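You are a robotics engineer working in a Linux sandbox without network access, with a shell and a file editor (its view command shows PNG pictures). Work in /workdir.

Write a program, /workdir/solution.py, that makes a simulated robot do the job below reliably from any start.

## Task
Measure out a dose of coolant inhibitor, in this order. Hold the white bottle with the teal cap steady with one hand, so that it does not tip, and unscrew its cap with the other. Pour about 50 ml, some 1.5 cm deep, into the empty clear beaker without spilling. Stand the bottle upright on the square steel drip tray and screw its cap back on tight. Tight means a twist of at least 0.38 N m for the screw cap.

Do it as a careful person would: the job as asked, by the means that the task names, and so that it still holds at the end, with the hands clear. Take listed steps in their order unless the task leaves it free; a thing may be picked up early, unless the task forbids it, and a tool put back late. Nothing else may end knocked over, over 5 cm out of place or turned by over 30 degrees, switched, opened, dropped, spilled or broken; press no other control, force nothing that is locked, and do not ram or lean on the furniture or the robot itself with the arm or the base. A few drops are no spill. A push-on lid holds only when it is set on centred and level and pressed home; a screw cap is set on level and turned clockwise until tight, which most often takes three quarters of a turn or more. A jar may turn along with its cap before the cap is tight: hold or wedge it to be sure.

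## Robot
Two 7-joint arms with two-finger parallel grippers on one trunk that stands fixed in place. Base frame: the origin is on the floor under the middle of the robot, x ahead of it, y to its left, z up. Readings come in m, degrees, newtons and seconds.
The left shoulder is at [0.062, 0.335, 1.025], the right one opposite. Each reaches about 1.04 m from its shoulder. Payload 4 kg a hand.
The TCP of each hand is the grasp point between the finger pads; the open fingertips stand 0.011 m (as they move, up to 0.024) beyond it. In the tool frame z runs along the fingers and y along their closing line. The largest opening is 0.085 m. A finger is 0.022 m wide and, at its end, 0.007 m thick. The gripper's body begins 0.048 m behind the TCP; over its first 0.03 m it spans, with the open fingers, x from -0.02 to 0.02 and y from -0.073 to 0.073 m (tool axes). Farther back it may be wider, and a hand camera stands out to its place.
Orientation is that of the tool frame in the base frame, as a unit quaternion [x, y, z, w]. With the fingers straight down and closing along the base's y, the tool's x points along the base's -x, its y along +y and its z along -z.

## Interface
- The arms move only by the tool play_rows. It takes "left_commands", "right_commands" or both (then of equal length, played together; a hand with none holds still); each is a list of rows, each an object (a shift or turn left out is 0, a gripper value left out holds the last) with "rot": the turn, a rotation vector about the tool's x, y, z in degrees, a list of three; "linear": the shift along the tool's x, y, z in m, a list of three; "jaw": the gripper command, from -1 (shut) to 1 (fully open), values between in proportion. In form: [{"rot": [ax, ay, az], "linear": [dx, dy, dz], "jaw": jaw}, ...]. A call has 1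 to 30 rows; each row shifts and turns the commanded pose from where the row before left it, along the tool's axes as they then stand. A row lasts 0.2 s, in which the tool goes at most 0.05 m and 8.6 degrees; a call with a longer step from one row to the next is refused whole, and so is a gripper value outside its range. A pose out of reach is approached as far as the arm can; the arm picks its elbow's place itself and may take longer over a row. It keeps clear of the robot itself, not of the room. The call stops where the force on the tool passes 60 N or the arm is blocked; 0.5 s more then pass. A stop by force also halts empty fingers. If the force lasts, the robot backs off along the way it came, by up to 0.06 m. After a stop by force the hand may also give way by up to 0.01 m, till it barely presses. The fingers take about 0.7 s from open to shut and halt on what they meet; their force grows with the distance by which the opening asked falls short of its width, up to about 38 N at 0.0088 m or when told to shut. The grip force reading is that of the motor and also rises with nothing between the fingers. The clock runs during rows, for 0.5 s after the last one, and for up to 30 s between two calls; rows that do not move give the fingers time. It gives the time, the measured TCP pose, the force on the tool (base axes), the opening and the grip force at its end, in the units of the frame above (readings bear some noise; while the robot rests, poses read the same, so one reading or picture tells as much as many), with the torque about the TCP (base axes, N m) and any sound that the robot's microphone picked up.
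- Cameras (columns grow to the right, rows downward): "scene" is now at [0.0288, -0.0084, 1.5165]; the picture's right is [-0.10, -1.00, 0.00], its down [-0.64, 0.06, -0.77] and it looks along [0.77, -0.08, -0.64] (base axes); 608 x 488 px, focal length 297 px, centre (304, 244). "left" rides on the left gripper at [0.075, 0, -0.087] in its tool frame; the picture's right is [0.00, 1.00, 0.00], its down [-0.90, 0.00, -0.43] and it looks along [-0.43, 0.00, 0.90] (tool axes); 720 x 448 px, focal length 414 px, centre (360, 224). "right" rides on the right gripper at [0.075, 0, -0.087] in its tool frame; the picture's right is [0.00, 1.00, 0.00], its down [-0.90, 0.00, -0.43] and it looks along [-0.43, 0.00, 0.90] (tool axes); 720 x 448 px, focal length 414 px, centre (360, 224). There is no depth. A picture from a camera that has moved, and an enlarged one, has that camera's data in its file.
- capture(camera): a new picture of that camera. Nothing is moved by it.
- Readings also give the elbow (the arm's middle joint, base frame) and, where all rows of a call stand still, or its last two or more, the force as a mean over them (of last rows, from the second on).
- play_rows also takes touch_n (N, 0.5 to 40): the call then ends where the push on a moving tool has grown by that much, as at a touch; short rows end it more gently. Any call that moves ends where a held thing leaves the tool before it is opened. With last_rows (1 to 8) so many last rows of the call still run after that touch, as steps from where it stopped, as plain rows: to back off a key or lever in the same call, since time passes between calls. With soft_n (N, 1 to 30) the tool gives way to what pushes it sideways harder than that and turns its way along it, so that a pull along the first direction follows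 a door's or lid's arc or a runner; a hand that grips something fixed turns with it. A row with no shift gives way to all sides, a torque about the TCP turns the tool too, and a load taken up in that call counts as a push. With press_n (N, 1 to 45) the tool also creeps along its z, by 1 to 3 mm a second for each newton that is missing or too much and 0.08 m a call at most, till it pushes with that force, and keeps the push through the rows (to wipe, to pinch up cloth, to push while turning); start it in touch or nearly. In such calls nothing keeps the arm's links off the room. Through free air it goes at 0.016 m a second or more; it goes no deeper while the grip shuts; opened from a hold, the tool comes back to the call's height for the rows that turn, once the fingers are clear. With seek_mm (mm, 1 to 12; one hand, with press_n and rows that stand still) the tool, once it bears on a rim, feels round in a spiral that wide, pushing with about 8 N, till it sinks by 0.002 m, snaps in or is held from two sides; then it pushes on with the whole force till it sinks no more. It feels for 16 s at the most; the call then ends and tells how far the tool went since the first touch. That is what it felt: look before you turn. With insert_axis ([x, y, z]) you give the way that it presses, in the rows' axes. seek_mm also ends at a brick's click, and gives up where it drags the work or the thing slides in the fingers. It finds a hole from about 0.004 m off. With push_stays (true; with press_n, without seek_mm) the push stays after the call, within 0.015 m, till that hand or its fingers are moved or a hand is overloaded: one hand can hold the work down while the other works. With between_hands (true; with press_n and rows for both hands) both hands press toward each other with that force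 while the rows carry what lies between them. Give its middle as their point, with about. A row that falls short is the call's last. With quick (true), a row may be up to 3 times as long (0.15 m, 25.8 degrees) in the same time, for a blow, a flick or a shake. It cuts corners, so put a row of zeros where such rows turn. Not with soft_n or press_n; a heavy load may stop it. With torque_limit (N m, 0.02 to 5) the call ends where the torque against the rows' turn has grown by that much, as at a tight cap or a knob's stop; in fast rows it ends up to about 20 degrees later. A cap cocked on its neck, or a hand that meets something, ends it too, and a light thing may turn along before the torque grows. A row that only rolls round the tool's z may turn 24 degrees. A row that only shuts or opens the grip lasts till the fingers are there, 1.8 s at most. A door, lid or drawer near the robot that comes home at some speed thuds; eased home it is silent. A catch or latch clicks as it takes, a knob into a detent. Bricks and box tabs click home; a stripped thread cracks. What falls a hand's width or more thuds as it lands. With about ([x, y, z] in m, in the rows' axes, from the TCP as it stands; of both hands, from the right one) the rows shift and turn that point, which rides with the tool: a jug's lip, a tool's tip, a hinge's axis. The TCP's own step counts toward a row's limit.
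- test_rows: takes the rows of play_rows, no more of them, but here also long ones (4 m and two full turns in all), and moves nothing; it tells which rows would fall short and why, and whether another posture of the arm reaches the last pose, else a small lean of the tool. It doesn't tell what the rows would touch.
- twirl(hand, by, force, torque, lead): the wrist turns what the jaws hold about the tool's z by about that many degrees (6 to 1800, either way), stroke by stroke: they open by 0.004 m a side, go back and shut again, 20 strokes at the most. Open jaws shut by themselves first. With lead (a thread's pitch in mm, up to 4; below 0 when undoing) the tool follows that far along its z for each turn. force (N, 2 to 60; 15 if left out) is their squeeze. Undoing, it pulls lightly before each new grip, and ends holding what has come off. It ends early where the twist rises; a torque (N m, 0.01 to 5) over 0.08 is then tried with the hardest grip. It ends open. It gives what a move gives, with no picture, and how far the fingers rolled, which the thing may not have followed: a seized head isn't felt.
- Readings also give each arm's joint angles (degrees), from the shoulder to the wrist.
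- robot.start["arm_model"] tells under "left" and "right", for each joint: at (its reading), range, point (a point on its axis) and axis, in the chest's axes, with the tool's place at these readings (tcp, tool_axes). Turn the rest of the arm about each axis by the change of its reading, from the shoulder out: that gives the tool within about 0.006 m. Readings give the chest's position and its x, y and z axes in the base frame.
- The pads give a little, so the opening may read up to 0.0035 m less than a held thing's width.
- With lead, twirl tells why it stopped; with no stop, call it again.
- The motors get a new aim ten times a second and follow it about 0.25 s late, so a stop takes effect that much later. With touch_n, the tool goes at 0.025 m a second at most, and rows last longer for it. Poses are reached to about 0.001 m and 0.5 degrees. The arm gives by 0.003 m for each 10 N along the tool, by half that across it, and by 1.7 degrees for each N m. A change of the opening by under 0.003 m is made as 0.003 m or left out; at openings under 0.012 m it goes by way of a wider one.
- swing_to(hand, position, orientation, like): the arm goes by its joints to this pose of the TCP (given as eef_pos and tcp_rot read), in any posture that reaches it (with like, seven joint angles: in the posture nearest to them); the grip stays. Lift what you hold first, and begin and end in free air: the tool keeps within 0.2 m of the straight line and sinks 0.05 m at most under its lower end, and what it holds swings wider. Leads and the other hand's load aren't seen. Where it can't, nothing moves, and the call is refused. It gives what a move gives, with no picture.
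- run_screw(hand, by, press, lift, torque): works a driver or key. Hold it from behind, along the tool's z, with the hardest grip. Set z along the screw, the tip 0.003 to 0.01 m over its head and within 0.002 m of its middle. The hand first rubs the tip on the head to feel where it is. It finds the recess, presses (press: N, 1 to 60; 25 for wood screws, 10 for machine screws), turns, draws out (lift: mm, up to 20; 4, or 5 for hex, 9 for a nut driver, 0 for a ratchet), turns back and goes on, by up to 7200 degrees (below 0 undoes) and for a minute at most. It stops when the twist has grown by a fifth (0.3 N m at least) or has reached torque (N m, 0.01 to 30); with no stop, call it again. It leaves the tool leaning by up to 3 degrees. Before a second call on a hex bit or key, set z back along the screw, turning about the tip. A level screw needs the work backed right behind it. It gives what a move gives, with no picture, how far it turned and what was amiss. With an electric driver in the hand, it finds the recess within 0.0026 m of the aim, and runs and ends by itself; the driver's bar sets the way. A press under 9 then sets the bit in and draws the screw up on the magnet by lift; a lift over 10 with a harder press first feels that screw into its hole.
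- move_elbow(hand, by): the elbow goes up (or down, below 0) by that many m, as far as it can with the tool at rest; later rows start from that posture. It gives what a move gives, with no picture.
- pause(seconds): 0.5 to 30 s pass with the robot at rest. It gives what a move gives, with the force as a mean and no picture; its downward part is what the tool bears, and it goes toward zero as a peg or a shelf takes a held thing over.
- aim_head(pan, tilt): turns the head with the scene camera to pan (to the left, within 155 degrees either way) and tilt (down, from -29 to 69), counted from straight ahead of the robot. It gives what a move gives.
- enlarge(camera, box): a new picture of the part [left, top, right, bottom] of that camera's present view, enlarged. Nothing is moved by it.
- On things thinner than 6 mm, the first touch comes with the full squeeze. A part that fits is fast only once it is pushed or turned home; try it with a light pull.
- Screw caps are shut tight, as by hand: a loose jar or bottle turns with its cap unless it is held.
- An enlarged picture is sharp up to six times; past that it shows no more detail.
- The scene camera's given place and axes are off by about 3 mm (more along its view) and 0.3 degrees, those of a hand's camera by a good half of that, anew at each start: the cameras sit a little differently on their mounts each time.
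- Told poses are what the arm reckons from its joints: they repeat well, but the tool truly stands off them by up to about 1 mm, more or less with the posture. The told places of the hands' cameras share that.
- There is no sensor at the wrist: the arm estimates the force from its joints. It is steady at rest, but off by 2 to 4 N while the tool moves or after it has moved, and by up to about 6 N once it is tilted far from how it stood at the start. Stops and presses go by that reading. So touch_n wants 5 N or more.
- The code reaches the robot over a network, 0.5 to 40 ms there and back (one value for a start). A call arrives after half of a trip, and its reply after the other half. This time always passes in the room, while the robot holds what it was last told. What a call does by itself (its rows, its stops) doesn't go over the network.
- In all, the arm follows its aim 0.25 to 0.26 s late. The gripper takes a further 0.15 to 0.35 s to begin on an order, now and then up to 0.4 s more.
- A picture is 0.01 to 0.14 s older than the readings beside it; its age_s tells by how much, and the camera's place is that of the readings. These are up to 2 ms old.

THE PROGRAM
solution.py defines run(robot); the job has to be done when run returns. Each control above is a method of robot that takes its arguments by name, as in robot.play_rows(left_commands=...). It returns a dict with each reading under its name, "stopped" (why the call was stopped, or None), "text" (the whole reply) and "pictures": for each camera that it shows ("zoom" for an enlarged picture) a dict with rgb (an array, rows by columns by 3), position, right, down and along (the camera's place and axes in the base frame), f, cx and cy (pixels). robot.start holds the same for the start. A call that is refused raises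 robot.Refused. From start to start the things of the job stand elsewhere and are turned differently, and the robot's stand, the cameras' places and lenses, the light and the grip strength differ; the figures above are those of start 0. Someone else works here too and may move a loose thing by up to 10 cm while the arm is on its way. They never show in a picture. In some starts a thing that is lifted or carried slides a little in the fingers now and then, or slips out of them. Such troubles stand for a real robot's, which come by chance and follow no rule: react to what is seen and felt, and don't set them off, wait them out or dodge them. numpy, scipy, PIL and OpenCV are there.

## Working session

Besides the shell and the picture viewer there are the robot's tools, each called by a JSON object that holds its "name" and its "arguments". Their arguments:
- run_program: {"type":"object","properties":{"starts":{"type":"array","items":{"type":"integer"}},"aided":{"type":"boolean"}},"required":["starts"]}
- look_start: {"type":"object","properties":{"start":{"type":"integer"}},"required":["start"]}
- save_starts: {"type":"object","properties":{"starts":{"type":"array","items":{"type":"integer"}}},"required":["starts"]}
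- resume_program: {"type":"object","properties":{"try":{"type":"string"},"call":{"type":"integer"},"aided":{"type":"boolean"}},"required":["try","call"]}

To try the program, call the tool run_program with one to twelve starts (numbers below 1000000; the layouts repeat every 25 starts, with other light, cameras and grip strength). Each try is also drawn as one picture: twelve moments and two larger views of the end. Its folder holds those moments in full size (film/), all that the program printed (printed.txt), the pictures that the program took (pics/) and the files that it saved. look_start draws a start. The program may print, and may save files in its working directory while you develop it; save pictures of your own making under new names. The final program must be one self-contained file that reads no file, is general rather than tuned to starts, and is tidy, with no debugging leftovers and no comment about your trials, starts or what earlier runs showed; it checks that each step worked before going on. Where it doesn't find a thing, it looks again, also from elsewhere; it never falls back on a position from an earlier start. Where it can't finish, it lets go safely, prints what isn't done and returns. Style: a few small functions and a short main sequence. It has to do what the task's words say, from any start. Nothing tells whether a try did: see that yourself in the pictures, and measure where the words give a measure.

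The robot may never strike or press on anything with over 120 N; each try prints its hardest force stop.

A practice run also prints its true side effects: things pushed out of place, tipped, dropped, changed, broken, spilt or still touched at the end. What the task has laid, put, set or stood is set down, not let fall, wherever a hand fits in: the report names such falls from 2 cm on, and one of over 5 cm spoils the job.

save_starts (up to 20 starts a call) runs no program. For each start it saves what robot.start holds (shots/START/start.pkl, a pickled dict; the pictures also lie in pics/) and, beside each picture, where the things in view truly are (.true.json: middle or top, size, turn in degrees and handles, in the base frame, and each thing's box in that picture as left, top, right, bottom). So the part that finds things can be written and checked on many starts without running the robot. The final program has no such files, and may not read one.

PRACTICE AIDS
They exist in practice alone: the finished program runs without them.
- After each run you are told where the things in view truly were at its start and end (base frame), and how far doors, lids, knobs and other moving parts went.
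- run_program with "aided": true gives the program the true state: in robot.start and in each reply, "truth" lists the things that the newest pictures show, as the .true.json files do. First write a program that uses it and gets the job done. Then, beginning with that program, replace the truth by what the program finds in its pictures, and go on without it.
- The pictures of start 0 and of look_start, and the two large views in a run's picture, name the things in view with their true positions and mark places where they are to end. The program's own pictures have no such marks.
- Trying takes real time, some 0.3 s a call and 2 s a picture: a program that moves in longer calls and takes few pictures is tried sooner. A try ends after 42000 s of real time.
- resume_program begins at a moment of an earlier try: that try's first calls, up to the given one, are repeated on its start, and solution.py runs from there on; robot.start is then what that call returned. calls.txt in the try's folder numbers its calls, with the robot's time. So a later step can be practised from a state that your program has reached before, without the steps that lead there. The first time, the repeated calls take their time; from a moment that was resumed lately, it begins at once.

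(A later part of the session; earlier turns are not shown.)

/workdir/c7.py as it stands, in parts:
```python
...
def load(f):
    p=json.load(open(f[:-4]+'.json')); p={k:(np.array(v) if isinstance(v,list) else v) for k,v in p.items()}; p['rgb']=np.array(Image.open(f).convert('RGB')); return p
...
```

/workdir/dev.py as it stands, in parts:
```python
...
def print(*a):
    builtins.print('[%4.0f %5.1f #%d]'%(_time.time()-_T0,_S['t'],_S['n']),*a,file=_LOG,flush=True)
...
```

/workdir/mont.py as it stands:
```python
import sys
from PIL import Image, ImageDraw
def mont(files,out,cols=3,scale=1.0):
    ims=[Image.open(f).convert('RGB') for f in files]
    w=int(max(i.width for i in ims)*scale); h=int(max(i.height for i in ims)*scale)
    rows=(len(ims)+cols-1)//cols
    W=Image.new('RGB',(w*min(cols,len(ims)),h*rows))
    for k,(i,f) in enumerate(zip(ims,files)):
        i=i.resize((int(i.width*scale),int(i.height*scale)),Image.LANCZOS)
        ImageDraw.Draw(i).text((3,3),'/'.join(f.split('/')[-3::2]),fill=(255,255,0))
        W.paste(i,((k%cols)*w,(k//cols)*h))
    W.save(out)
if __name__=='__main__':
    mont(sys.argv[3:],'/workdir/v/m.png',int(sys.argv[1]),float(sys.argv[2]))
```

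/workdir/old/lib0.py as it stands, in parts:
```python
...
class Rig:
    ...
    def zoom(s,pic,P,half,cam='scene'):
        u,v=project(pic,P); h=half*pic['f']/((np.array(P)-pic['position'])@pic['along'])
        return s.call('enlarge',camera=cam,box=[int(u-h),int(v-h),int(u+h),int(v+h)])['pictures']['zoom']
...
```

View /workdir/v/m.png

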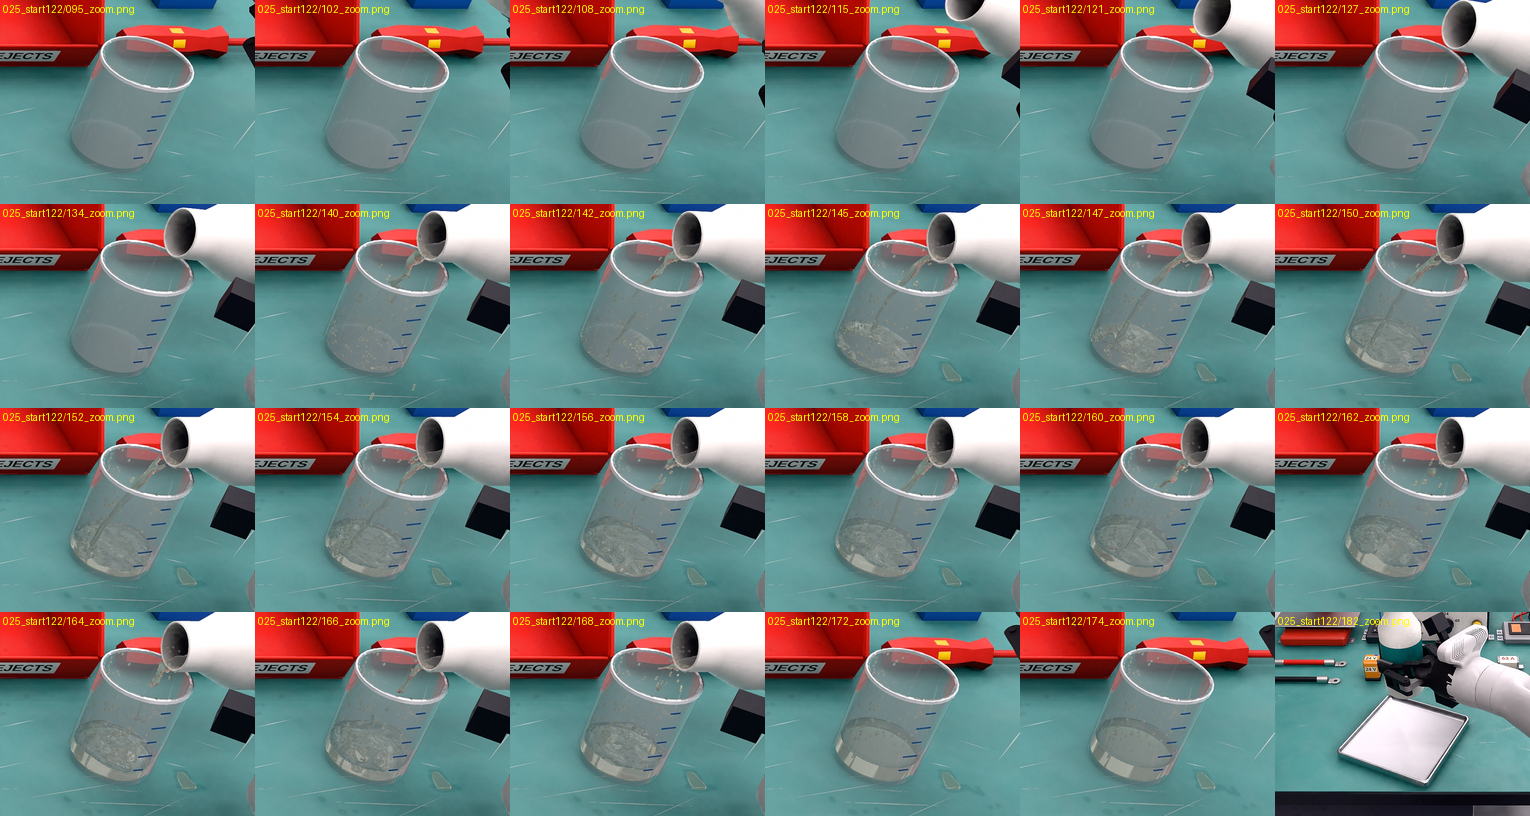

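View /workdir/runs/025_start122/film.png

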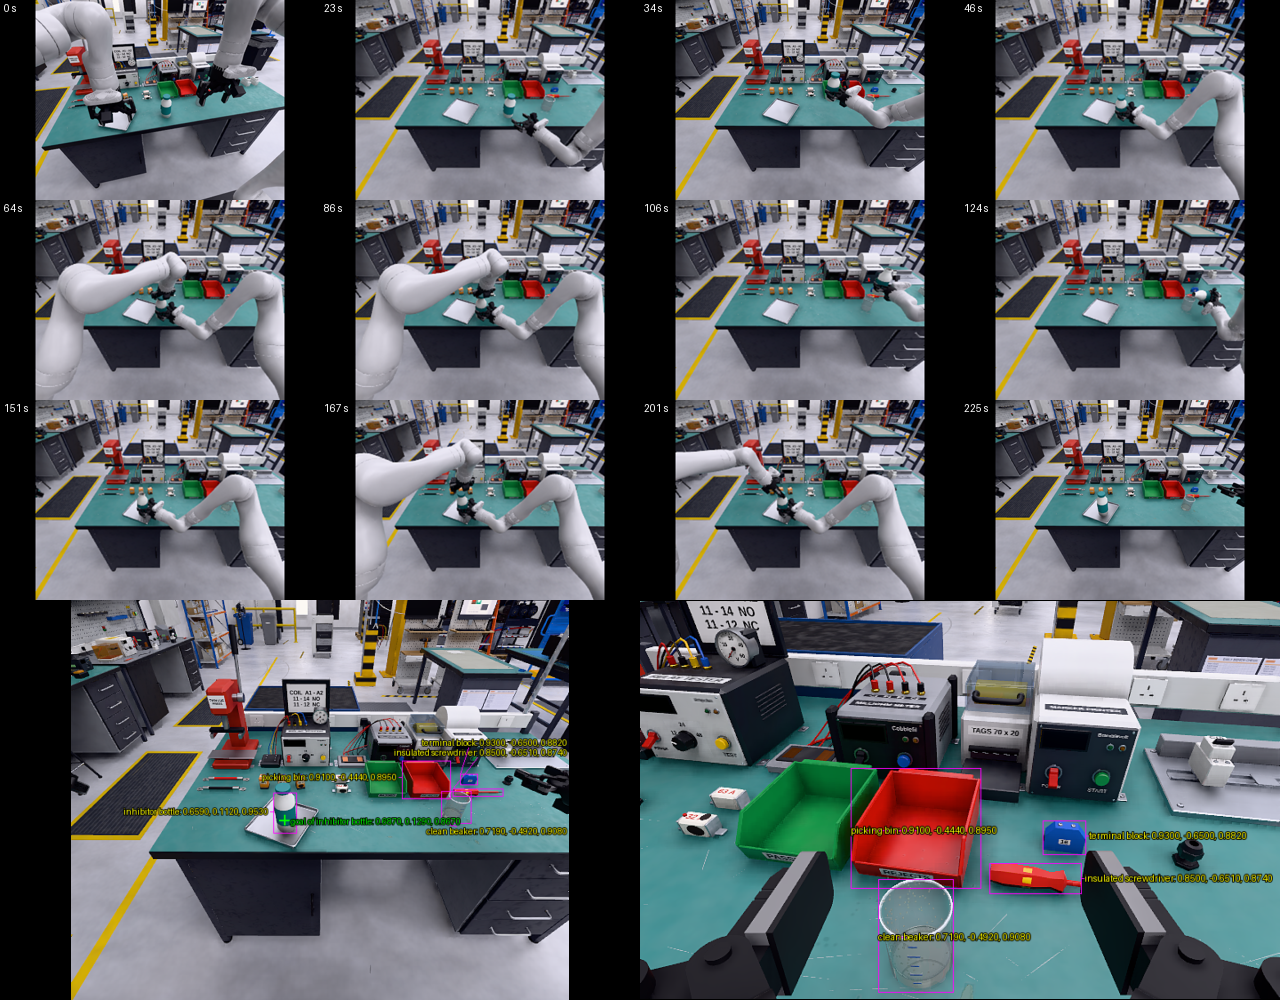

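View /workdir/runs/026_start124/film.png

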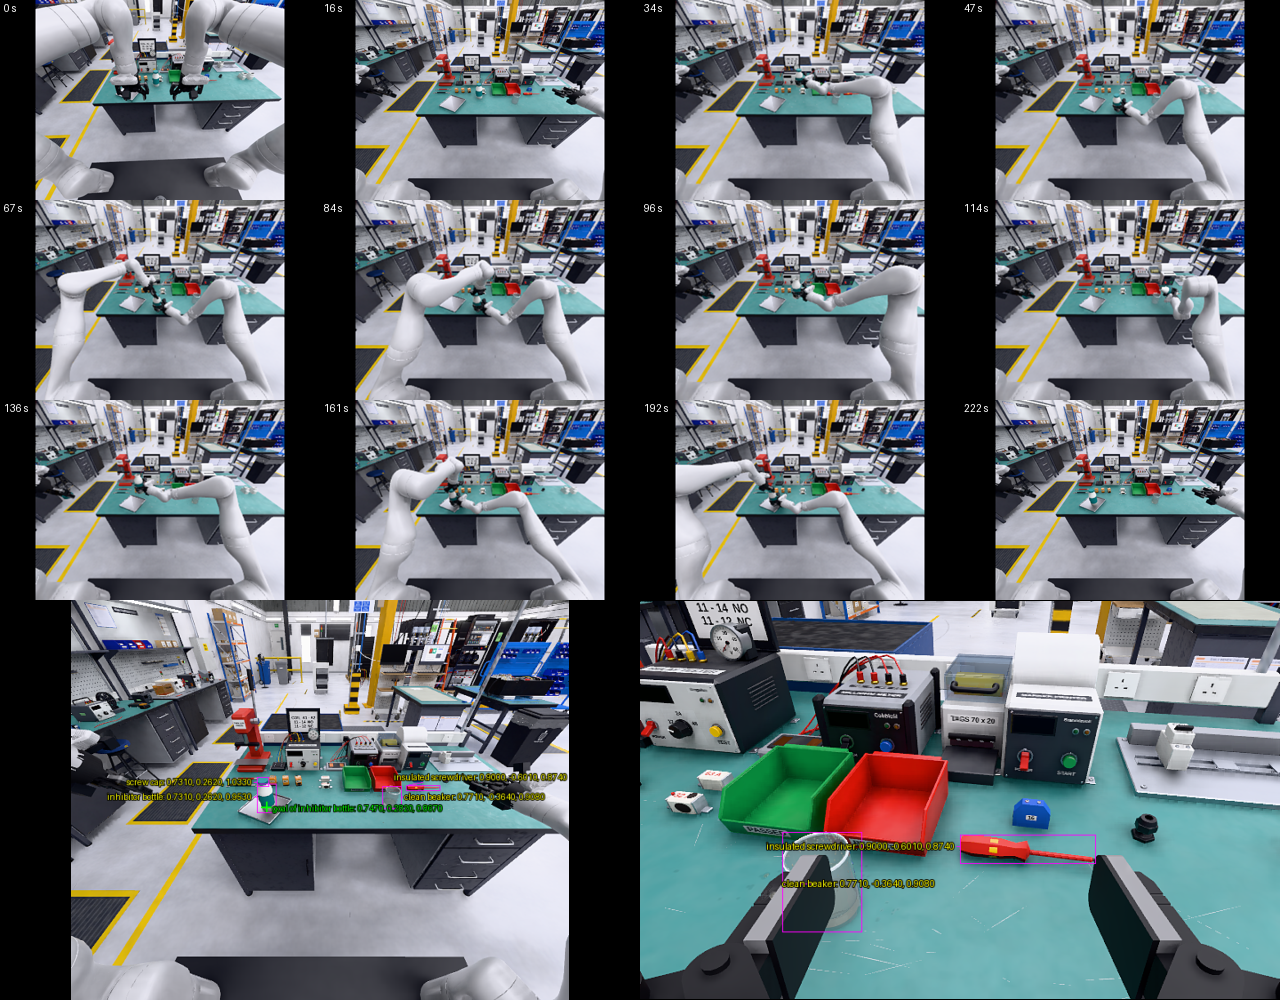

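```bash
cd /workdir && cat job.py | sed -n 1,420p; head -60 runs/025_start118/calls.txt
```

```text
# ---------------------------------------------------------------- finding things

FITS = {"bottle": (fit_bottle, 0.6), "beaker": (fit_beaker, 0.4), "tray": (fit_tray, 0.5)}
TILES = [np.array([0.72, y, BENCH]) for y in (0.0, -0.38, 0.38, -0.19, 0.19)]


def glances(rig, near):
    """Pictures to search, each with the middle and the span of its search; the later ones from elsewhere."""
    if near is not None:
        yield rig.close_up(near + 0.06 * UP, 0.2), near, 0.11
        rest_right_arm(rig)
    for tile in TILES:
        yield rig.close_up(tile + 0.06 * UP, 0.22), tile, 0.25
    for aside in (30, 60):
        rig.go("right", [REST["right"][0] @ frame(turn=aside * UP)])
        picture = rig.picture("right")
        for tile in TILES[:3]:
            yield picture, tile, 0.25


def rest_right_arm(rig):
    foot, azimuth = rig.place("right")
    rig.go("right", [upright(foot, azimuth, lift=max(BENCH + 0.2 - foot[2], 0)), REST["right"][0]], step=0.025)


def locate(rig, name):
    fit, least = FITS[name]
    for picture, middle, span in glances(rig, rig.places.get(name)):
        foot, quality = fit(picture, middle, span)
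        if quality > least:
            rig.places[name] = foot
            return foot
    raise Unfinished(f"the {name} was not found")


def lower(rig, hand, foot, azimuth):
    """Go down till the held thing is felt to stand; a touch that comes early has to come twice."""
    height = np.inf
    for _ in range(6):
        rig.move(hand, [upright(foot, azimuth, lift=-0.008)], step=0.003, touch_n=6)
        last, height = height, rig.place(hand)[0][2] - foot[2]
        if height < 0.004 or last - height < 0.003:
            return


# ---------------------------------------------------------------- the bottle

# Stages of the right hand's way: how far back from the bottle's place, and how far above it.
WAY_IN = [(0.10, 0.16), (0.10, 0.0), (0.05, 0.0), (0.0, 0.0)]
WAY_DOWN = [(0.0, CARRY_LIFT), (0.0, 0.0), (0.08, 0.0)]


def hand_gap(foot, azimuth, beaker):
    """The room that the open hand, coming in at this azimuth, leaves to the beaker."""
    outline = [(0.0, 0.056)] + [(s, 0.076) for s in np.arange(0.04, 0.18, 0.02)] + \
              [(s, 0.05) for s in np.arange(0.2, 0.44, 0.03)]
    return min(apart(foot - s * heading(azimuth), beaker) - r for s, r in outline) - BEAKER_R


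def way_in(rig, foot, stages, lowest=-45):
    """An azimuth at which the right hand gets to this foot, clear of the beaker and easy for the arm, or None."""
    easy = arm_line("right", foot) + 15
    gaps = {a: hand_gap(foot, a, rig.places["beaker"]) for a in range(lowest, 91, 5)}
    for azimuth in sorted(gaps, key=lambda a: abs(a - easy) - 3000 * min(gaps[a], 0.025)):
        if gaps[azimuth] > 0.004 and rig.reaches("right", [upright(foot, azimuth, *stage) for stage in stages]):
            return azimuth
    return None


def close_in(rig, foot, azimuth, stages):
    """Come up to the bottle, looking at each stage, and grip it; False if it isn't there."""
    for back, lift in stages:
        rig.go("right", [upright(foot, azimuth, back, lift)])
        seen, quality = fit_bottle(rig.picture("right"), foot, 0.02)
        if quality < 0.55 or apart(seen, foot) > (0.02 if back else 0.006):
            return False
        foot = seen
    rig.shut("right")
    rig.fresh_grip_look, quality = fit_held_bottle(rig.picture("right"), rig.held("right"))
    rig.places["bottle"] = np.array([*rig.place("right")[0][:2], foot[2]])
    return rig.holds("right", BODY_R) and quality > 0.5


def back_off(rig):
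    """Open the right hand and draw it back and up from a standing bottle."""
    rig.release("right")
    foot, azimuth = rig.place("right")
    if foot[2] < BENCH + 0.14:
        back = max(0.08 - apart(foot, rig.places["bottle"]), 0.0)
        rig.go("right", [upright(foot, azimuth, back), upright(foot, azimuth, back, BENCH + 0.16 - foot[2])])


def take_bottle(rig):
    for _ in range(4):
        locate(rig, "beaker")
        foot = locate(rig, "bottle")
        azimuth = way_in(rig, foot, WAY_IN)
        if azimuth is None:
            raise Unfinished("there is no way in to the bottle")
        if close_in(rig, foot, azimuth, WAY_IN):
            return
        back_off(rig)
    raise Unfinished("the bottle could not be gripped")


def follow_slide(rig):
    """Allow for how the bottle has slid in the fingers, and tell how far (m); infinity if it isn't seen there."""
    unslid = rig.tool("right") @ np.linalg.inv(GRIP["right"])
    look, quality = fit_held_bottle(rig.picture("right"), unslid, bare_neck=rig.holds("left", CAP_R))
    if quality < 0.5 or not rig.holds("right", BODY_R):
        return np.inf
    slide = look @ np.linalg.inv(rig.fresh_grip_look)
    rig.grip["right"] = np.linalg.inv(slide) @ GRIP["right"]
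    return np.linalg.norm(slide[:3] @ [0, 0, GRIP_HEIGHT, 1] - GRIP_HEIGHT * UP)


def lift_bottle(rig):
    """Lift the bottle gently clear of everything; where it slips, stand it back and take it anew."""
    for _ in range(4):
        foot, azimuth = rig.place("right")
        for lift, step in ((0.025, 0.005), (0.06, 0.008), (CARRY_LIFT, 0.015)):
            stopped = rig.move("right", [upright(foot, azimuth, lift=lift)], step=step) or ""
            if stopped or follow_slide(rig) > 0.015:
                break
        else:
            return
        if "left the tool" not in stopped and rig.state["right_gripper_width"] > NECK_R:
            lower(rig, "right", foot, azimuth)
        back_off(rig)
        take_bottle(rig)
    raise Unfinished("the bottle keeps slipping")


def carry(rig, spot, azimuth):
    rig.go("right", [upright(spot, azimuth, lift=CARRY_LIFT)], step=0.02, degrees=6)


def stand_bottle(rig, spot, azimuth):
    """Stand the carried bottle on this spot, let it settle there and hold it anew."""
    carry(rig, spot, azimuth)
    for lift in (0.07, 0.02):
        if follow_slide(rig) == np.inf:
            break
        rig.go("right", [upright(spot, azimuth, lift=lift)], step=0.015)
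    lower(rig, "right", spot, azimuth)
    rig.places["bottle"] = spot
    rig.release("right")
    if not close_in(rig, spot, azimuth, WAY_IN[-1:]):
        back_off(rig)
        take_bottle(rig)


def stand_bottle_back(rig):
    foot, azimuth = rig.place("right")
    carry(rig, np.array([*foot[:2], BENCH]), azimuth)
    azimuth = way_in(rig, rig.places["bottle"], WAY_DOWN)
    if azimuth is None:
        raise Unfinished("the bottle's old place is out of reach")
    stand_bottle(rig, rig.places["bottle"], azimuth)


def draw_bottle_near(rig):
    """Where the left hand can't work the cap as the bottle is held, stand it on a bare spot where it can."""
    foot, azimuth = rig.place("right")
    if apart(foot, SHOULDER["left"]) < 0.75 and azimuth > 14:
        return
    lift_bottle(rig)
    beaker = locate(rig, "beaker")
    for spot in free_spots(rig.picture("scene"), np.array([0.67, 0.03, BENCH])):
        if apart(spot, beaker) > 0.13 and apart(spot, SHOULDER["left"]) < 0.75:
            azimuth = way_in(rig, spot, WAY_DOWN, lowest=15)
            if azimuth is not None:
                return stand_bottle(rig, spot, azimuth)
    raise Unfinished("there is no bare spot in reach of both hands")


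def stand_on_tray(rig):
    for _ in range(4):
        tray = rig.places["tray"]
        spot = tray - 0.035 * heading(arm_line("right", tray))
        azimuth = way_in(rig, spot, WAY_DOWN[:2], lowest=10)
        if azimuth is None:
            raise Unfinished("the tray is out of reach")
        follow_slide(rig)
        carry(rig, spot, azimuth)
        if apart(locate(rig, "tray"), tray) < 0.015:
            stand_bottle(rig, spot, azimuth)
            if apart(rig.places["bottle"], tray) < TRAY_HALF - BODY_R:
                return
            lift_bottle(rig)
    raise Unfinished("the bottle does not come to stand on the tray")


# ---------------------------------------------------------------- the cap

def sweep(foot, start, end, pitch=0.0):
    """Poses that turn the cap about its axis, rising with a thread of this pitch."""
    azimuths = np.linspace(start, end, int(abs(end - start) / 8) + 2)
    return [upright(foot, a, lift=pitch * (a - start) / 360) for a in azimuths]


def stand_off(foot, azimuth):
    """Where the left hand comes in from and goes out to: high over the bench, on its arm's side of the bottle."""
    return upright(np.array([*foot[:2], BENCH + 0.12]) - 0.1 * heading(arm_line("left", foot)), azimuth)


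def stroke_ends(rig, foot):
    """The left hand's azimuths at the ends of a stroke: round its arm's line, short of the other hand."""
    for half in (48, 36, 24):
        high = min(arm_line("left", foot) + half, rig.place("right")[1] - 5)
        low = high - 2 * half
        if rig.reaches("left", [stand_off(foot, high), upright(foot, high, lift=0.05), *sweep(foot, high, low)[::2]]):
            return low, high
    raise Unfinished("the cap is out of reach")


def see_cap(rig, foot, azimuth):
    """Look down at the cap on the bottle; its place is told as the foot of a bottle that it would close."""
    rig.go("left", sweep(foot + CAP_LIFT * UP, rig.place("left")[1], azimuth))
    seen, quality = fit_cap(rig.picture("left"), foot, 0.012)
    if quality < 0.4:
        raise Unfinished("the cap is not on the bottle")
    return seen


def sight_cap(rig, foot, low, high):
    """Look at the cap from both ends of the stroke, which tells its place from the camera's own error."""
    rig.go("left", [stand_off(foot, high)])
    first, second = see_cap(rig, foot, high), see_cap(rig, foot, low)
    at_high, at_low = (frame(turn=a * UP)[:3, :3] for a in (high, low))
    error = np.linalg.lstsq(at_high - at_low, first - second, rcond=1e-6)[0]
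    error[2] = (first[2] + second[2]) / 2 - foot[2]
    rig.left_camera_error += error @ GRIP["left"][:3, :3]
    return (first + second - (at_high + at_low) @ error) / 2


def grip_cap(rig, cap, azimuth):
    rig.go("left", sweep(cap, rig.place("left")[1], azimuth))
    rig.shut("left")
    if not rig.holds("left", CAP_R):
        raise Unfinished("the fingers missed the cap")


def twist(rig, cap, start, end, **options):
    """Grip the cap and turn it along its thread; tell why it stopped, or None."""
    grip_cap(rig, cap, start)
    poses = sweep(cap, start, end, THREAD_PITCH)
    return rig.move("left", poses[1:], start=poses[0], **options)


def pull_cap(rig, foot, azimuth):
    """Pull lightly at the gripped cap; tell whether it came off and is held above the neck."""
    return not (rig.move("left", [upright(foot, azimuth, lift=0.015)], step=0.0015, touch_n=8)
                or rig.move("left", [upright(foot, azimuth, lift=CAP_LIFT)], step=0.008)) and rig.holds("left", CAP_R)


def take_cap_off(rig, foot, low, high):
    for turned in np.arange(0, 1100, high - low):
        cap = foot + UP * THREAD_PITCH * turned / 360 if turned < 280 else see_cap(rig, foot, high)
        if twist(rig, cap, low, high):
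            raise Unfinished("the cap does not turn")
        if turned + high - low >= 280 and pull_cap(rig, foot, high):
            return
        rig.release("left")
    raise Unfinished("the cap does not come off")


def look_at_neck(rig, foot, azimuth):
    """With the cap held aside, see how it lies in the fingers and where the open neck is."""
    rig.go("left", [upright(foot, azimuth, 0.06, CAP_LIFT)])
    picture = rig.picture("left")
    cap, cap_quality = fit_cap(picture, rig.place("left")[0], 0.012)
    if cap_quality < 0.3 or not rig.holds("left", CAP_R):
        raise Unfinished("the cap has slipped from the fingers")
    rig.grip["left"] = np.linalg.inv(upright(cap, azimuth)) @ rig.tool("left")
    neck, neck_quality = fit_neck(picture, foot, 0.012)
    if neck_quality < 0.4:
        raise Unfinished("the bottle's mouth was not seen")
    return neck


def unscrew(rig):
    low, high = stroke_ends(rig, rig.places["bottle"])
    foot = sight_cap(rig, rig.places["bottle"], low, high)
    take_cap_off(rig, foot, low, high)
    look_at_neck(rig, foot, high)
    rig.go("left", [stand_off(foot, high), REST["left"][0]])


def feel_cap_on(rig, neck, azimuth):
    """Lower the cap onto the neck, feeling round for the way on if it meets the rim; tell whether it sank home."""
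    def home():
        return rig.place("left")[0][2] - neck[2] < SEATED_BELOW
    rig.go("left", [upright(neck, azimuth, lift=CAP_LIFT), upright(neck, azimuth, lift=0.024)], step=0.015)
    lower(rig, "left", neck + LOOSE_RISE * UP, azimuth)
    if home():
        return True
    down = -rig.tool("left")[2, :3]
    found = rig.call("play_rows", left_commands=[{}] * 5, press_n=8, seek_mm=5, insert_axis=down.tolist())["stopped"]
    return bool(found) and home()


def level_cap(rig, neck, azimuth):
    """Touch the neck's rim with the cap's far edge and with its near one, and allow for the lean that this shows."""
    heights = []
    rig.move("left", [frame(0.018 * UP) @ rig.held("left")], step=0.008)
    for aside in (-0.005, 0.005):
        spot = neck + aside * heading(azimuth)
        rig.go("left", [upright(spot, azimuth, lift=0.026)], step=0.008)
        lower(rig, "left", spot, azimuth)
        heights.append(rig.place("left")[0][2])
        rig.go("left", [upright(spot, azimuth, lift=CAP_LIFT)], step=0.008)
    lean = np.clip(np.degrees((heights[0] - heights[1]) / 0.027), -10, 10)
    rig.grip["left"] = frame(CAP_TOP * UP, (0, -lean, 0)) @ frame(-CAP_TOP * UP) @ rig.grip["left"]


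def seat_cap(rig, foot, azimuth):
    """Set the cap on the neck and see that it lies level there; give the foot under the neck."""
    for _ in range(5):
        neck = look_at_neck(rig, foot, azimuth)
        if not feel_cap_on(rig, neck, azimuth):
            level_cap(rig, neck, azimuth)
            continue
        rig.release("left")
        cap = see_cap(rig, neck, azimuth)
        if cap[2] - neck[2] < SEATED_BELOW and apart(cap, neck) < 0.004:
            return neck
        grip_cap(rig, cap, azimuth)
        if not pull_cap(rig, foot, azimuth):
            rig.release("left")
            return neck
    raise Unfinished("the cap does not go onto the neck")


def run_cap_down(rig, foot, low, high):
    """Turn the cap till a fresh stroke stops at once; False if that comes too soon for a thread, or never."""
    turned = 0.0
    while turned < 800:
        cap = foot + UP * max(LOOSE_RISE - THREAD_PITCH * turned / 360, 0.0)
        stopped = twist(rig, cap, high, low, degrees=4, torque_limit=FIRM_TORQUE if turned < 400 else LEAST_TORQUE)
        stroke = high - rig.place("left")[1]
        turned += stroke
        rig.release("left")
        if stopped and stroke < 8:
            return turned > 180
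    return False


def screw_on(rig):
    foot = rig.places["bottle"]
    low, high = stroke_ends(rig, foot)
    rig.go("left", [stand_off(foot, high)])
    for attempt in range(3):
        if attempt:
            take_cap_off(rig, foot, low, high)
        foot = seat_cap(rig, foot, high)
        if run_cap_down(rig, foot, low, high):
            return
    raise Unfinished("the cap does not come tight")


# ---------------------------------------------------------------- pouring

def pouring(beaker, azimuth, tilt):
    """The bottle tilted to the hand's left, its lip over the beaker and as low as the hand allows."""
    above = np.interp(tilt, [0, 30, 50, 60, 70, 80, 90], [0.225, 0.2, 0.13, 0.09, 0.052, 0.022, 0.014])
    lip = beaker + UP * (BEAKER_H + above) - 0.012 * heading(azimuth + 90)
    return upright(lip, azimuth) @ frame(turn=(-tilt, 0, 0)) @ frame((0, -NECK_R, -NECK_TOP))


def tip(rig, beaker, azimuth, start, end):
    tilts = np.linspace(start, end, int(abs(end - start) / 5) + 2)[1:]
    rig.go("right", [pouring(beaker, azimuth, tilt) for tilt in tilts])


def pouring_azimuth(rig, beaker):
    """One that is in reach all through the pour and keeps the arm out of the head's view of the beaker."""
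    for aside in (0, 10, 20, -5, 30, -10, 40):
        azimuth = max(bearing(beaker) + 22, 0) + aside
        if rig.reaches("right", [pouring(beaker, azimuth, tilt) for tilt in range(0, 101, 10)]):
            return azimuth
    raise Unfinished("the beaker is out of reach")


def see_beaker(rig, beaker, span):
    picture = rig.close_up(beaker + 0.05 * UP, 0.085)
    return picture, *fit_beaker(picture, beaker, span)


def line_up(rig):
    """Bring the bottle over the beaker, tilted short of pouring; give the beaker's foot and the hand's azimuth."""
    for _ in range(4):
        beaker = rig.places["beaker"]
        azimuth = pouring_azimuth(rig, beaker)
        rig.go("right", [pouring(beaker, azimuth, 0)], step=0.02, degrees=6)
        if follow_slide(rig) > 0.025:
            stand_bottle_back(rig)
            lift_bottle(rig)
            continue
        tip(rig, beaker, azimuth, 0, READY_TILT)
        _, seen, quality = see_beaker(rig, beaker, 0.025)
        if quality > 0.4:
            rig.places["beaker"] = seen
            return seen, azimuth
        tip(rig, beaker, azimuth, READY_TILT, 0)
        locate(rig, "beaker")
    raise Unfinished("the bottle could not be brought over the beaker")


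def gauge(rig, beaker, empty):
    """The depth, over a few looks as the liquid sloshes; whether the beaker is wet, and whether it is still there."""
    depths, wet = [], True
    while wet and len(depths) < 4:
        picture, _, quality = see_beaker(rig, beaker, 0.003)
        tint = wall_tint(picture, beaker) - empty
        depths.append(liquid_depth(tint))
        wet = tint[WALL_HEIGHTS > BEAKER_FLOOR].mean() > 0.01
    return np.median(depths), wet, quality > 0.15
1 5.2 s swing_to
2 15.5 s swing_to
3 16.6 s aim_head
4 16.6 s capture
5 16.7 s enlarge
6 17.0 s enlarge
7 17.4 s enlarge
8 17.7 s test_rows
9 22.7 s play_rows
10 22.7 s capture
11 25.3 s play_rows
12 25.4 s capture
13 26.4 s play_rows
14 26.5 s capture
15 27.5 s play_rows
16 27.6 s capture
17 29.5 s play_rows
18 29.6 s capture
19 31.5 s play_rows
20 31.5 s capture
21 33.3 s play_rows
22 33.3 s capture
23 35.5 s play_rows
24 35.5 s capture
25 35.7 s enlarge
26 41.4 s play_rows
27 41.4 s enlarge
28 41.8 s capture
29 41.8 s test_rows
30 49.1 s play_rows
31 49.1 s capture
32 51.1 s play_rows
33 51.1 s capture
34 52.7 s play_rows
35 55.1 s play_rows
36 56.2 s play_rows
37 57.0 s play_rows
38 57.0 s capture
39 59.0 s play_rows
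40 59.0 s capture
41 59.2 s test_rows
42 63.0 s play_rows
43 64.8 s play_rows
44 64.8 s capture
45 68.3 s play_rows
46 68.3 s capture
47 69.7 s play_rows
48 71.7 s play_rows
49 74.8 s play_rows
50 76.0 s play_rows
51 79.3 s play_rows
52 81.1 s play_rows
53 84.3 s play_rows
54 85.4 s play_rows
55 88.9 s play_rows
56 90.7 s play_rows
57 93.9 s play_rows
58 96.2 s play_rows
59 97.5 s play_rows
60 98.6 s play_rows
```

```bash
cd /workdir && python - <<'E'
import glob
from PIL import Image
from mont import mont
F=[]
for d in ['024_start106','024_start107','024_start108','025_start112','025_start119','025_start122']:
    F.append(sorted(glob.glob('runs/%s/film/11_*.png'%d))[0])
mont(F,'v/m.png',3,0.85)
mont([sorted(glob.glob('runs/026_start124/pics/*zoom.png'))[-2],sorted(glob.glob('runs/026_start124/pics/*left.png'))[-1]],'v/m2.png',2,0.9)
E
```

```text
(no output)
```

View /workdir/v/m.png

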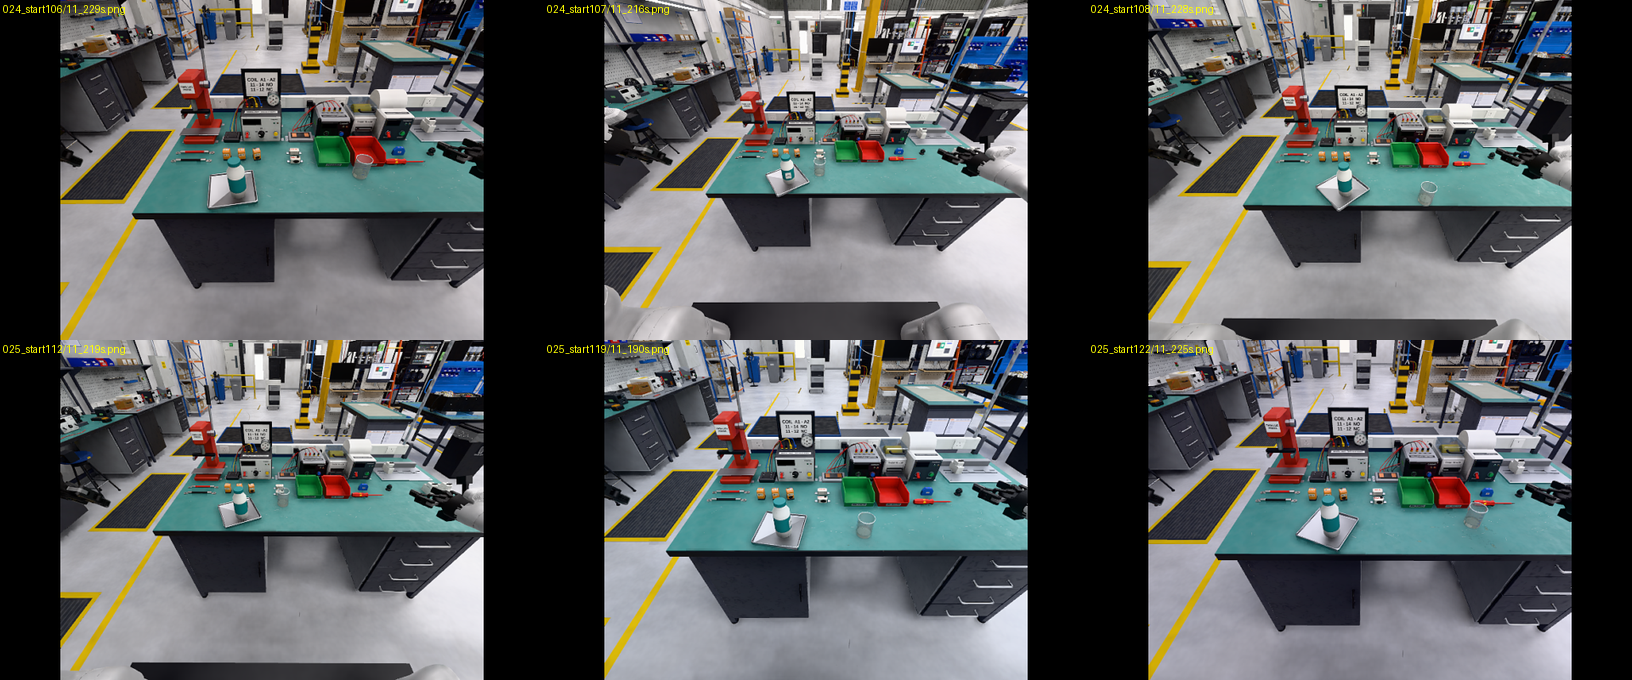

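View /workdir/v/m2.png

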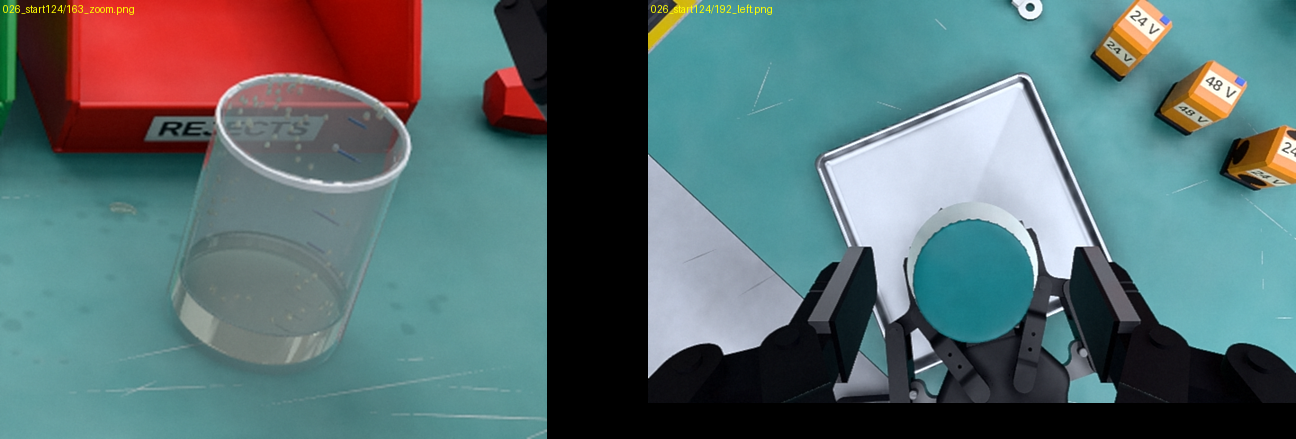

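```bash
cd /workdir && python - <<'E'
import glob,json,os
import numpy as np
for d in sorted(glob.glob('runs/02[456]_*'),key=lambda d:int(d.split('start')[1])):
    zs=[]
    for f in sorted(glob.glob(d+'/pics/*_right.json'))[1:]:
        j=json.load(open(f)); 
        p=j.get('position') or j.get('pos')
        zs.append((int(os.path.basename(f)[:3]),round(p[2],3) if p else None))
    first_left=[int(os.path.basename(f)[:3]) for f in sorted(glob.glob(d+'/pics/*_left.json'))][1]
    print(d[5:], ' '.join('%d'%round((z-0.86)*1000) for n,z in zs if n<first_left),'|',' '.join('%d'%round((z-0.86)*1000) for n,z in [x for x in zs if x[0]>first_left][:8]), '| left looks',len(glob.glob(d+'/pics/*_left.json'))-1)
E
grep -n "def run" -A32 solution.py | tail -45; md5sum solution.py old/final_024.py
```

```text
024_start100 315 154 154 153 154 178 214 304 303 225 153 154 | 179 213 303 302 261 247 236 222 | left looks 5
024_start101 313 153 154 154 154 | 180 213 303 304 259 249 236 223 | left looks 5
024_start102 314 153 154 153 153 | 178 213 304 303 260 247 236 223 | left looks 5
024_start103 314 154 154 154 155 178 215 305 302 223 154 154 | 179 214 305 305 260 249 235 225 | left looks 5
024_start104 316 154 154 153 154 | 179 214 304 303 260 249 237 222 | left looks 5
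024_start105 313 153 154 154 154 179 214 305 303 224 153 154 | 179 213 303 301 261 247 236 222 | left looks 5
024_start106 313 153 154 154 154 178 213 304 303 224 154 154 | 179 212 303 302 258 249 234 224 | left looks 5
024_start107 313 154 154 154 155 179 215 305 303 224 154 154 | 178 215 303 303 261 249 238 222 | left looks 5
024_start108 315 154 154 153 154 178 214 303 305 222 154 154 | 178 213 304 301 260 248 236 222 | left looks 5
024_start109 317 153 154 153 154 178 215 303 303 225 154 154 | 179 212 299 302 258 245 235 220 | left looks 5
024_start110 315 153 154 155 154 179 215 305 304 223 153 154 | 178 214 302 304 271 259 247 233 | left looks 5
024_start111 315 154 154 152 153 178 214 303 302 230 154 153 | 179 314 154 154 154 153 178 213 | left looks 5
025_start112 314 153 154 153 154 179 214 304 303 223 153 155 | 178 214 303 303 260 249 235 224 | left looks 5
025_start113 313 154 154 153 154 | 179 215 313 314 267 259 247 231 | left looks 5
025_start114 314 153 155 153 153 178 214 304 304 226 152 153 | 178 212 303 305 264 253 244 229 | left looks 5
025_start115 312 155 154 152 154 178 215 305 304 224 154 153 | 179 213 303 301 259 247 235 222 | left looks 5
025_start116 313 154 153 154 154 | 180 213 304 306 260 248 236 223 | left looks 5
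025_start117 315 153 154 153 153 | 178 213 302 304 260 248 236 223 | left looks 5
025_start118 315 153 153 154 154 179 214 307 304 223 154 154 | 179 214 304 302 260 247 237 223 | left looks 5
025_start119 313 154 155 153 154 | 178 213 303 303 260 248 237 223 | left looks 5
025_start120 317 154 153 155 154 | 179 214 305 303 260 250 239 225 | left looks 6
025_start121 316 154 154 153 153 177 214 304 301 224 153 154 | 179 214 302 302 261 247 236 222 | left looks 6
025_start122 314 153 154 154 153 179 214 302 304 223 154 154 | 179 213 305 303 260 248 235 224 | left looks 5
025_start123 315 153 153 154 154 179 214 305 304 223 154 154 | 178 214 303 303 259 246 236 221 | left looks 5
026_start124 315 154 154 154 154 179 214 305 304 224 153 153 | 178 213 302 305 257 248 235 222 | left looks 5
701:def run_cap_down(rig, foot, low, high):
702-    """Turn the cap till a fresh stroke stops at once; False if that comes too soon for a thread, or never."""
703-    turned = 0.0
704-    while turned < 800:
705-        cap = foot + UP * max(LOOSE_RISE - THREAD_PITCH * turned / 360, 0.0)
706-        stopped = twist(rig, cap, high, low, degrees=4, torque_limit=FIRM_TORQUE if turned < 400 else LEAST_TORQUE)
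707-        stroke = high - rig.place("left")[1]
708-        turned += stroke
709-        rig.release("left")
710-        if stopped and stroke < 8:
711-            return turned > 180
712-    return False
713-
714-
715-def screw_on(rig):
716-    foot = rig.places["bottle"]
717-    low, high = stroke_ends(rig, foot)
718-    rig.go("left", [stand_off(foot, high)])
719-    for attempt in range(3):
720-        if attempt:
721-            take_cap_off(rig, foot, low, high)
722-        foot = seat_cap(rig, foot, high)
723-        if run_cap_down(rig, foot, low, high):
724-            return
725-    raise Unfinished("the cap does not come tight")
726-
727-
728-# ---------------------------------------------------------------- pouring
729-
730-def pouring(beaker, azimuth, tilt):
731-    """The bottle tilted to the hand's left, its lip over the beaker and as low as the hand allows."""
732-    above = np.interp(tilt, [0, 30, 50, 60, 70, 80, 90], [0.225, 0.2, 0.13, 0.09, 0.052, 0.022, 0.014])
733-    lip = beaker + UP * (BEAKER_H + above) - 0.012 * heading(azimuth + 90)
--
884:def run(robot):
885-    rig = Rig(robot)
886-    for number, (_, step) in enumerate(STEPS):
887-        if not attempt(rig, step):
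888-            print(f"Not done: {', '.join(name for name, _ in STEPS[number:])}.")
889-            break
890-    for step in (put_bottle_down, put_cap_back, clear_left_hand, clear_right_hand, lay_cap_down):
891-        attempt(rig, step)
5227da301a4f878307df7a686a494e8c  solution.py
5227da301a4f878307df7a686a494e8c  old/final_024.py
```

```bash
cd /workdir && python - <<'E'
import glob,os
from mont import mont
d='runs/024_start111'
fl=[int(os.path.basename(f)[:3]) for f in sorted(glob.glob(d+'/pics/*_left.png'))][1]
R=sorted(glob.glob(d+'/pics/*_right.png'))
before=[f for f in R if int(os.path.basename(f)[:3])<fl][-1:]
after=[f for f in R if int(os.path.basename(f)[:3])>fl]
F=before+[after[0],after[2],after[6]]
for s in (120,121):
    F+=sorted(glob.glob('runs/025_start%d/pics/*_left.png'%s))[-4:]
mont(F,'v/m.png',4,0.55)
E
sed -n 68,100p runs/024_start111/calls.txt | tr '\n' ';'; echo; tail -48 runs/025_start120/calls.txt | head -24 | tr '\n' ';'; echo;  tail -44 runs/025_start121/calls.txt | head -24| tr '\n' ';'
```

```text
68 109.8 s play_rows;69 110.9 s play_rows;70 113.8 s play_rows;71 113.8 s enlarge;72 119.3 s play_rows;73 119.3 s enlarge;74 119.6 s enlarge;75 119.8 s test_rows;76 124.7 s play_rows;77 124.7 s capture;78 126.5 s play_rows;79 126.6 s capture;80 127.6 s play_rows;81 127.7 s capture;82 128.7 s play_rows;83 128.7 s capture;84 131.4 s play_rows;85 131.5 s capture;86 133.5 s play_rows;87 133.5 s capture;88 135.2 s play_rows;89 135.3 s capture;90 137.5 s play_rows;91 137.5 s capture;92 137.8 s test_rows;93 140.8 s play_rows;94 140.9 s capture;95 143.4 s play_rows;96 143.5 s enlarge;97 143.6 s enlarge;98 144.4 s play_rows;99 144.5 s capture;100 145.4 s play_rows;
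138 127.0 s capture;139 129.0 s play_rows;140 130.7 s play_rows;141 131.9 s play_rows;142 149.6 s play_rows;143 150.7 s play_rows;144 151.6 s play_rows;145 153.5 s play_rows;146 154.7 s play_rows;147 155.8 s play_rows;148 156.7 s play_rows;149 158.7 s play_rows;150 159.8 s play_rows;151 160.9 s play_rows;152 162.0 s play_rows;153 162.0 s capture;154 163.9 s play_rows;155 166.0 s play_rows;156 167.1 s play_rows;157 168.2 s play_rows;158 168.2 s capture;159 169.5 s play_rows;160 171.4 s play_rows;161 178.3 s play_rows;
163 159.3 s capture;164 161.2 s play_rows;165 163.2 s play_rows;166 164.5 s play_rows;167 182.2 s play_rows;168 183.3 s play_rows;169 184.2 s play_rows;170 186.2 s play_rows;171 187.4 s play_rows;172 188.5 s play_rows;173 189.4 s play_rows;174 191.5 s play_rows;175 192.7 s play_rows;176 193.8 s play_rows;177 195.1 s play_rows;178 195.1 s capture;179 197.2 s play_rows;180 199.6 s play_rows;181 200.8 s play_rows;182 201.9 s play_rows;183 201.9 s capture;184 203.1 s play_rows;185 204.9 s play_rows;186 210.7 s play_rows;
```

View /workdir/v/m.png

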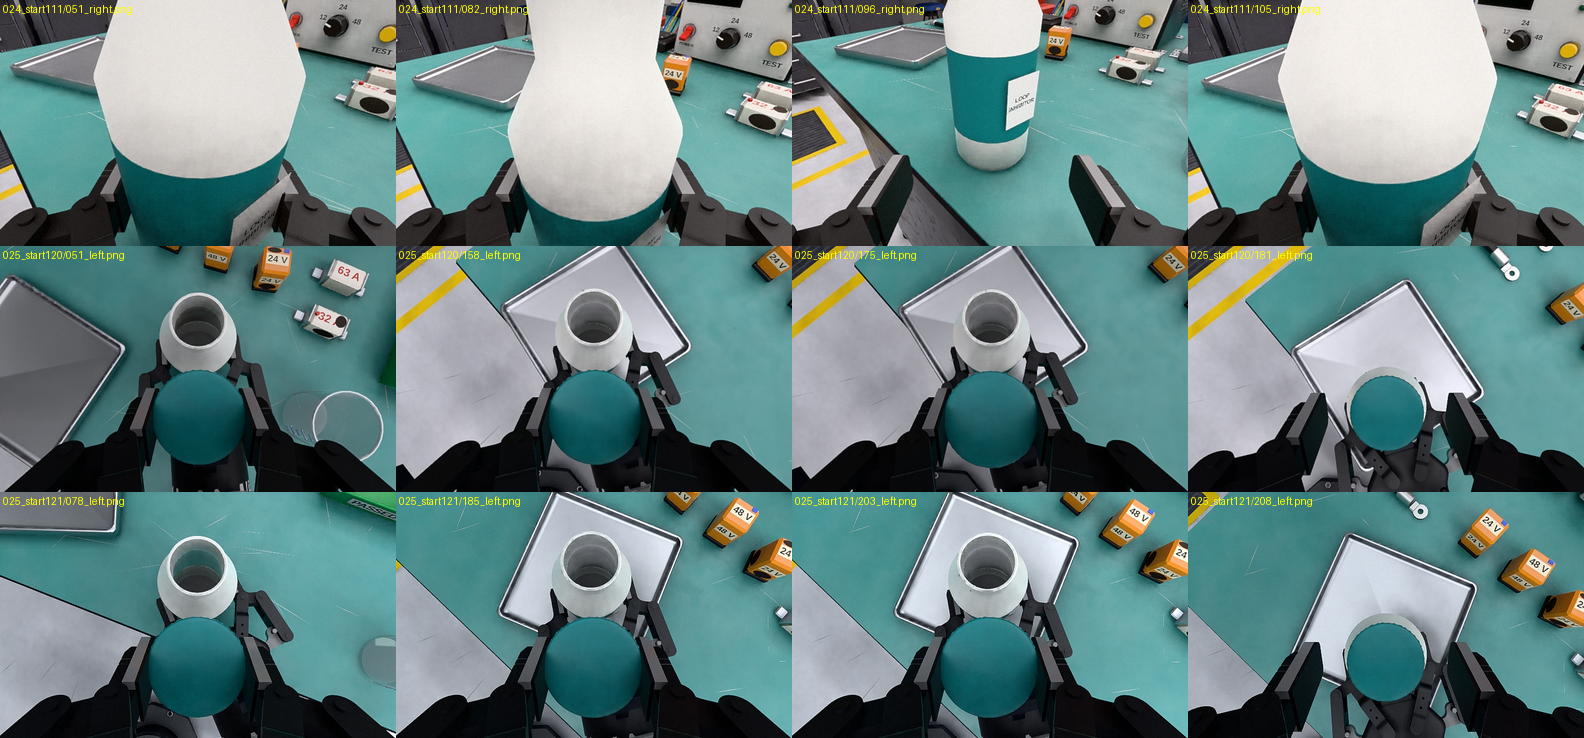

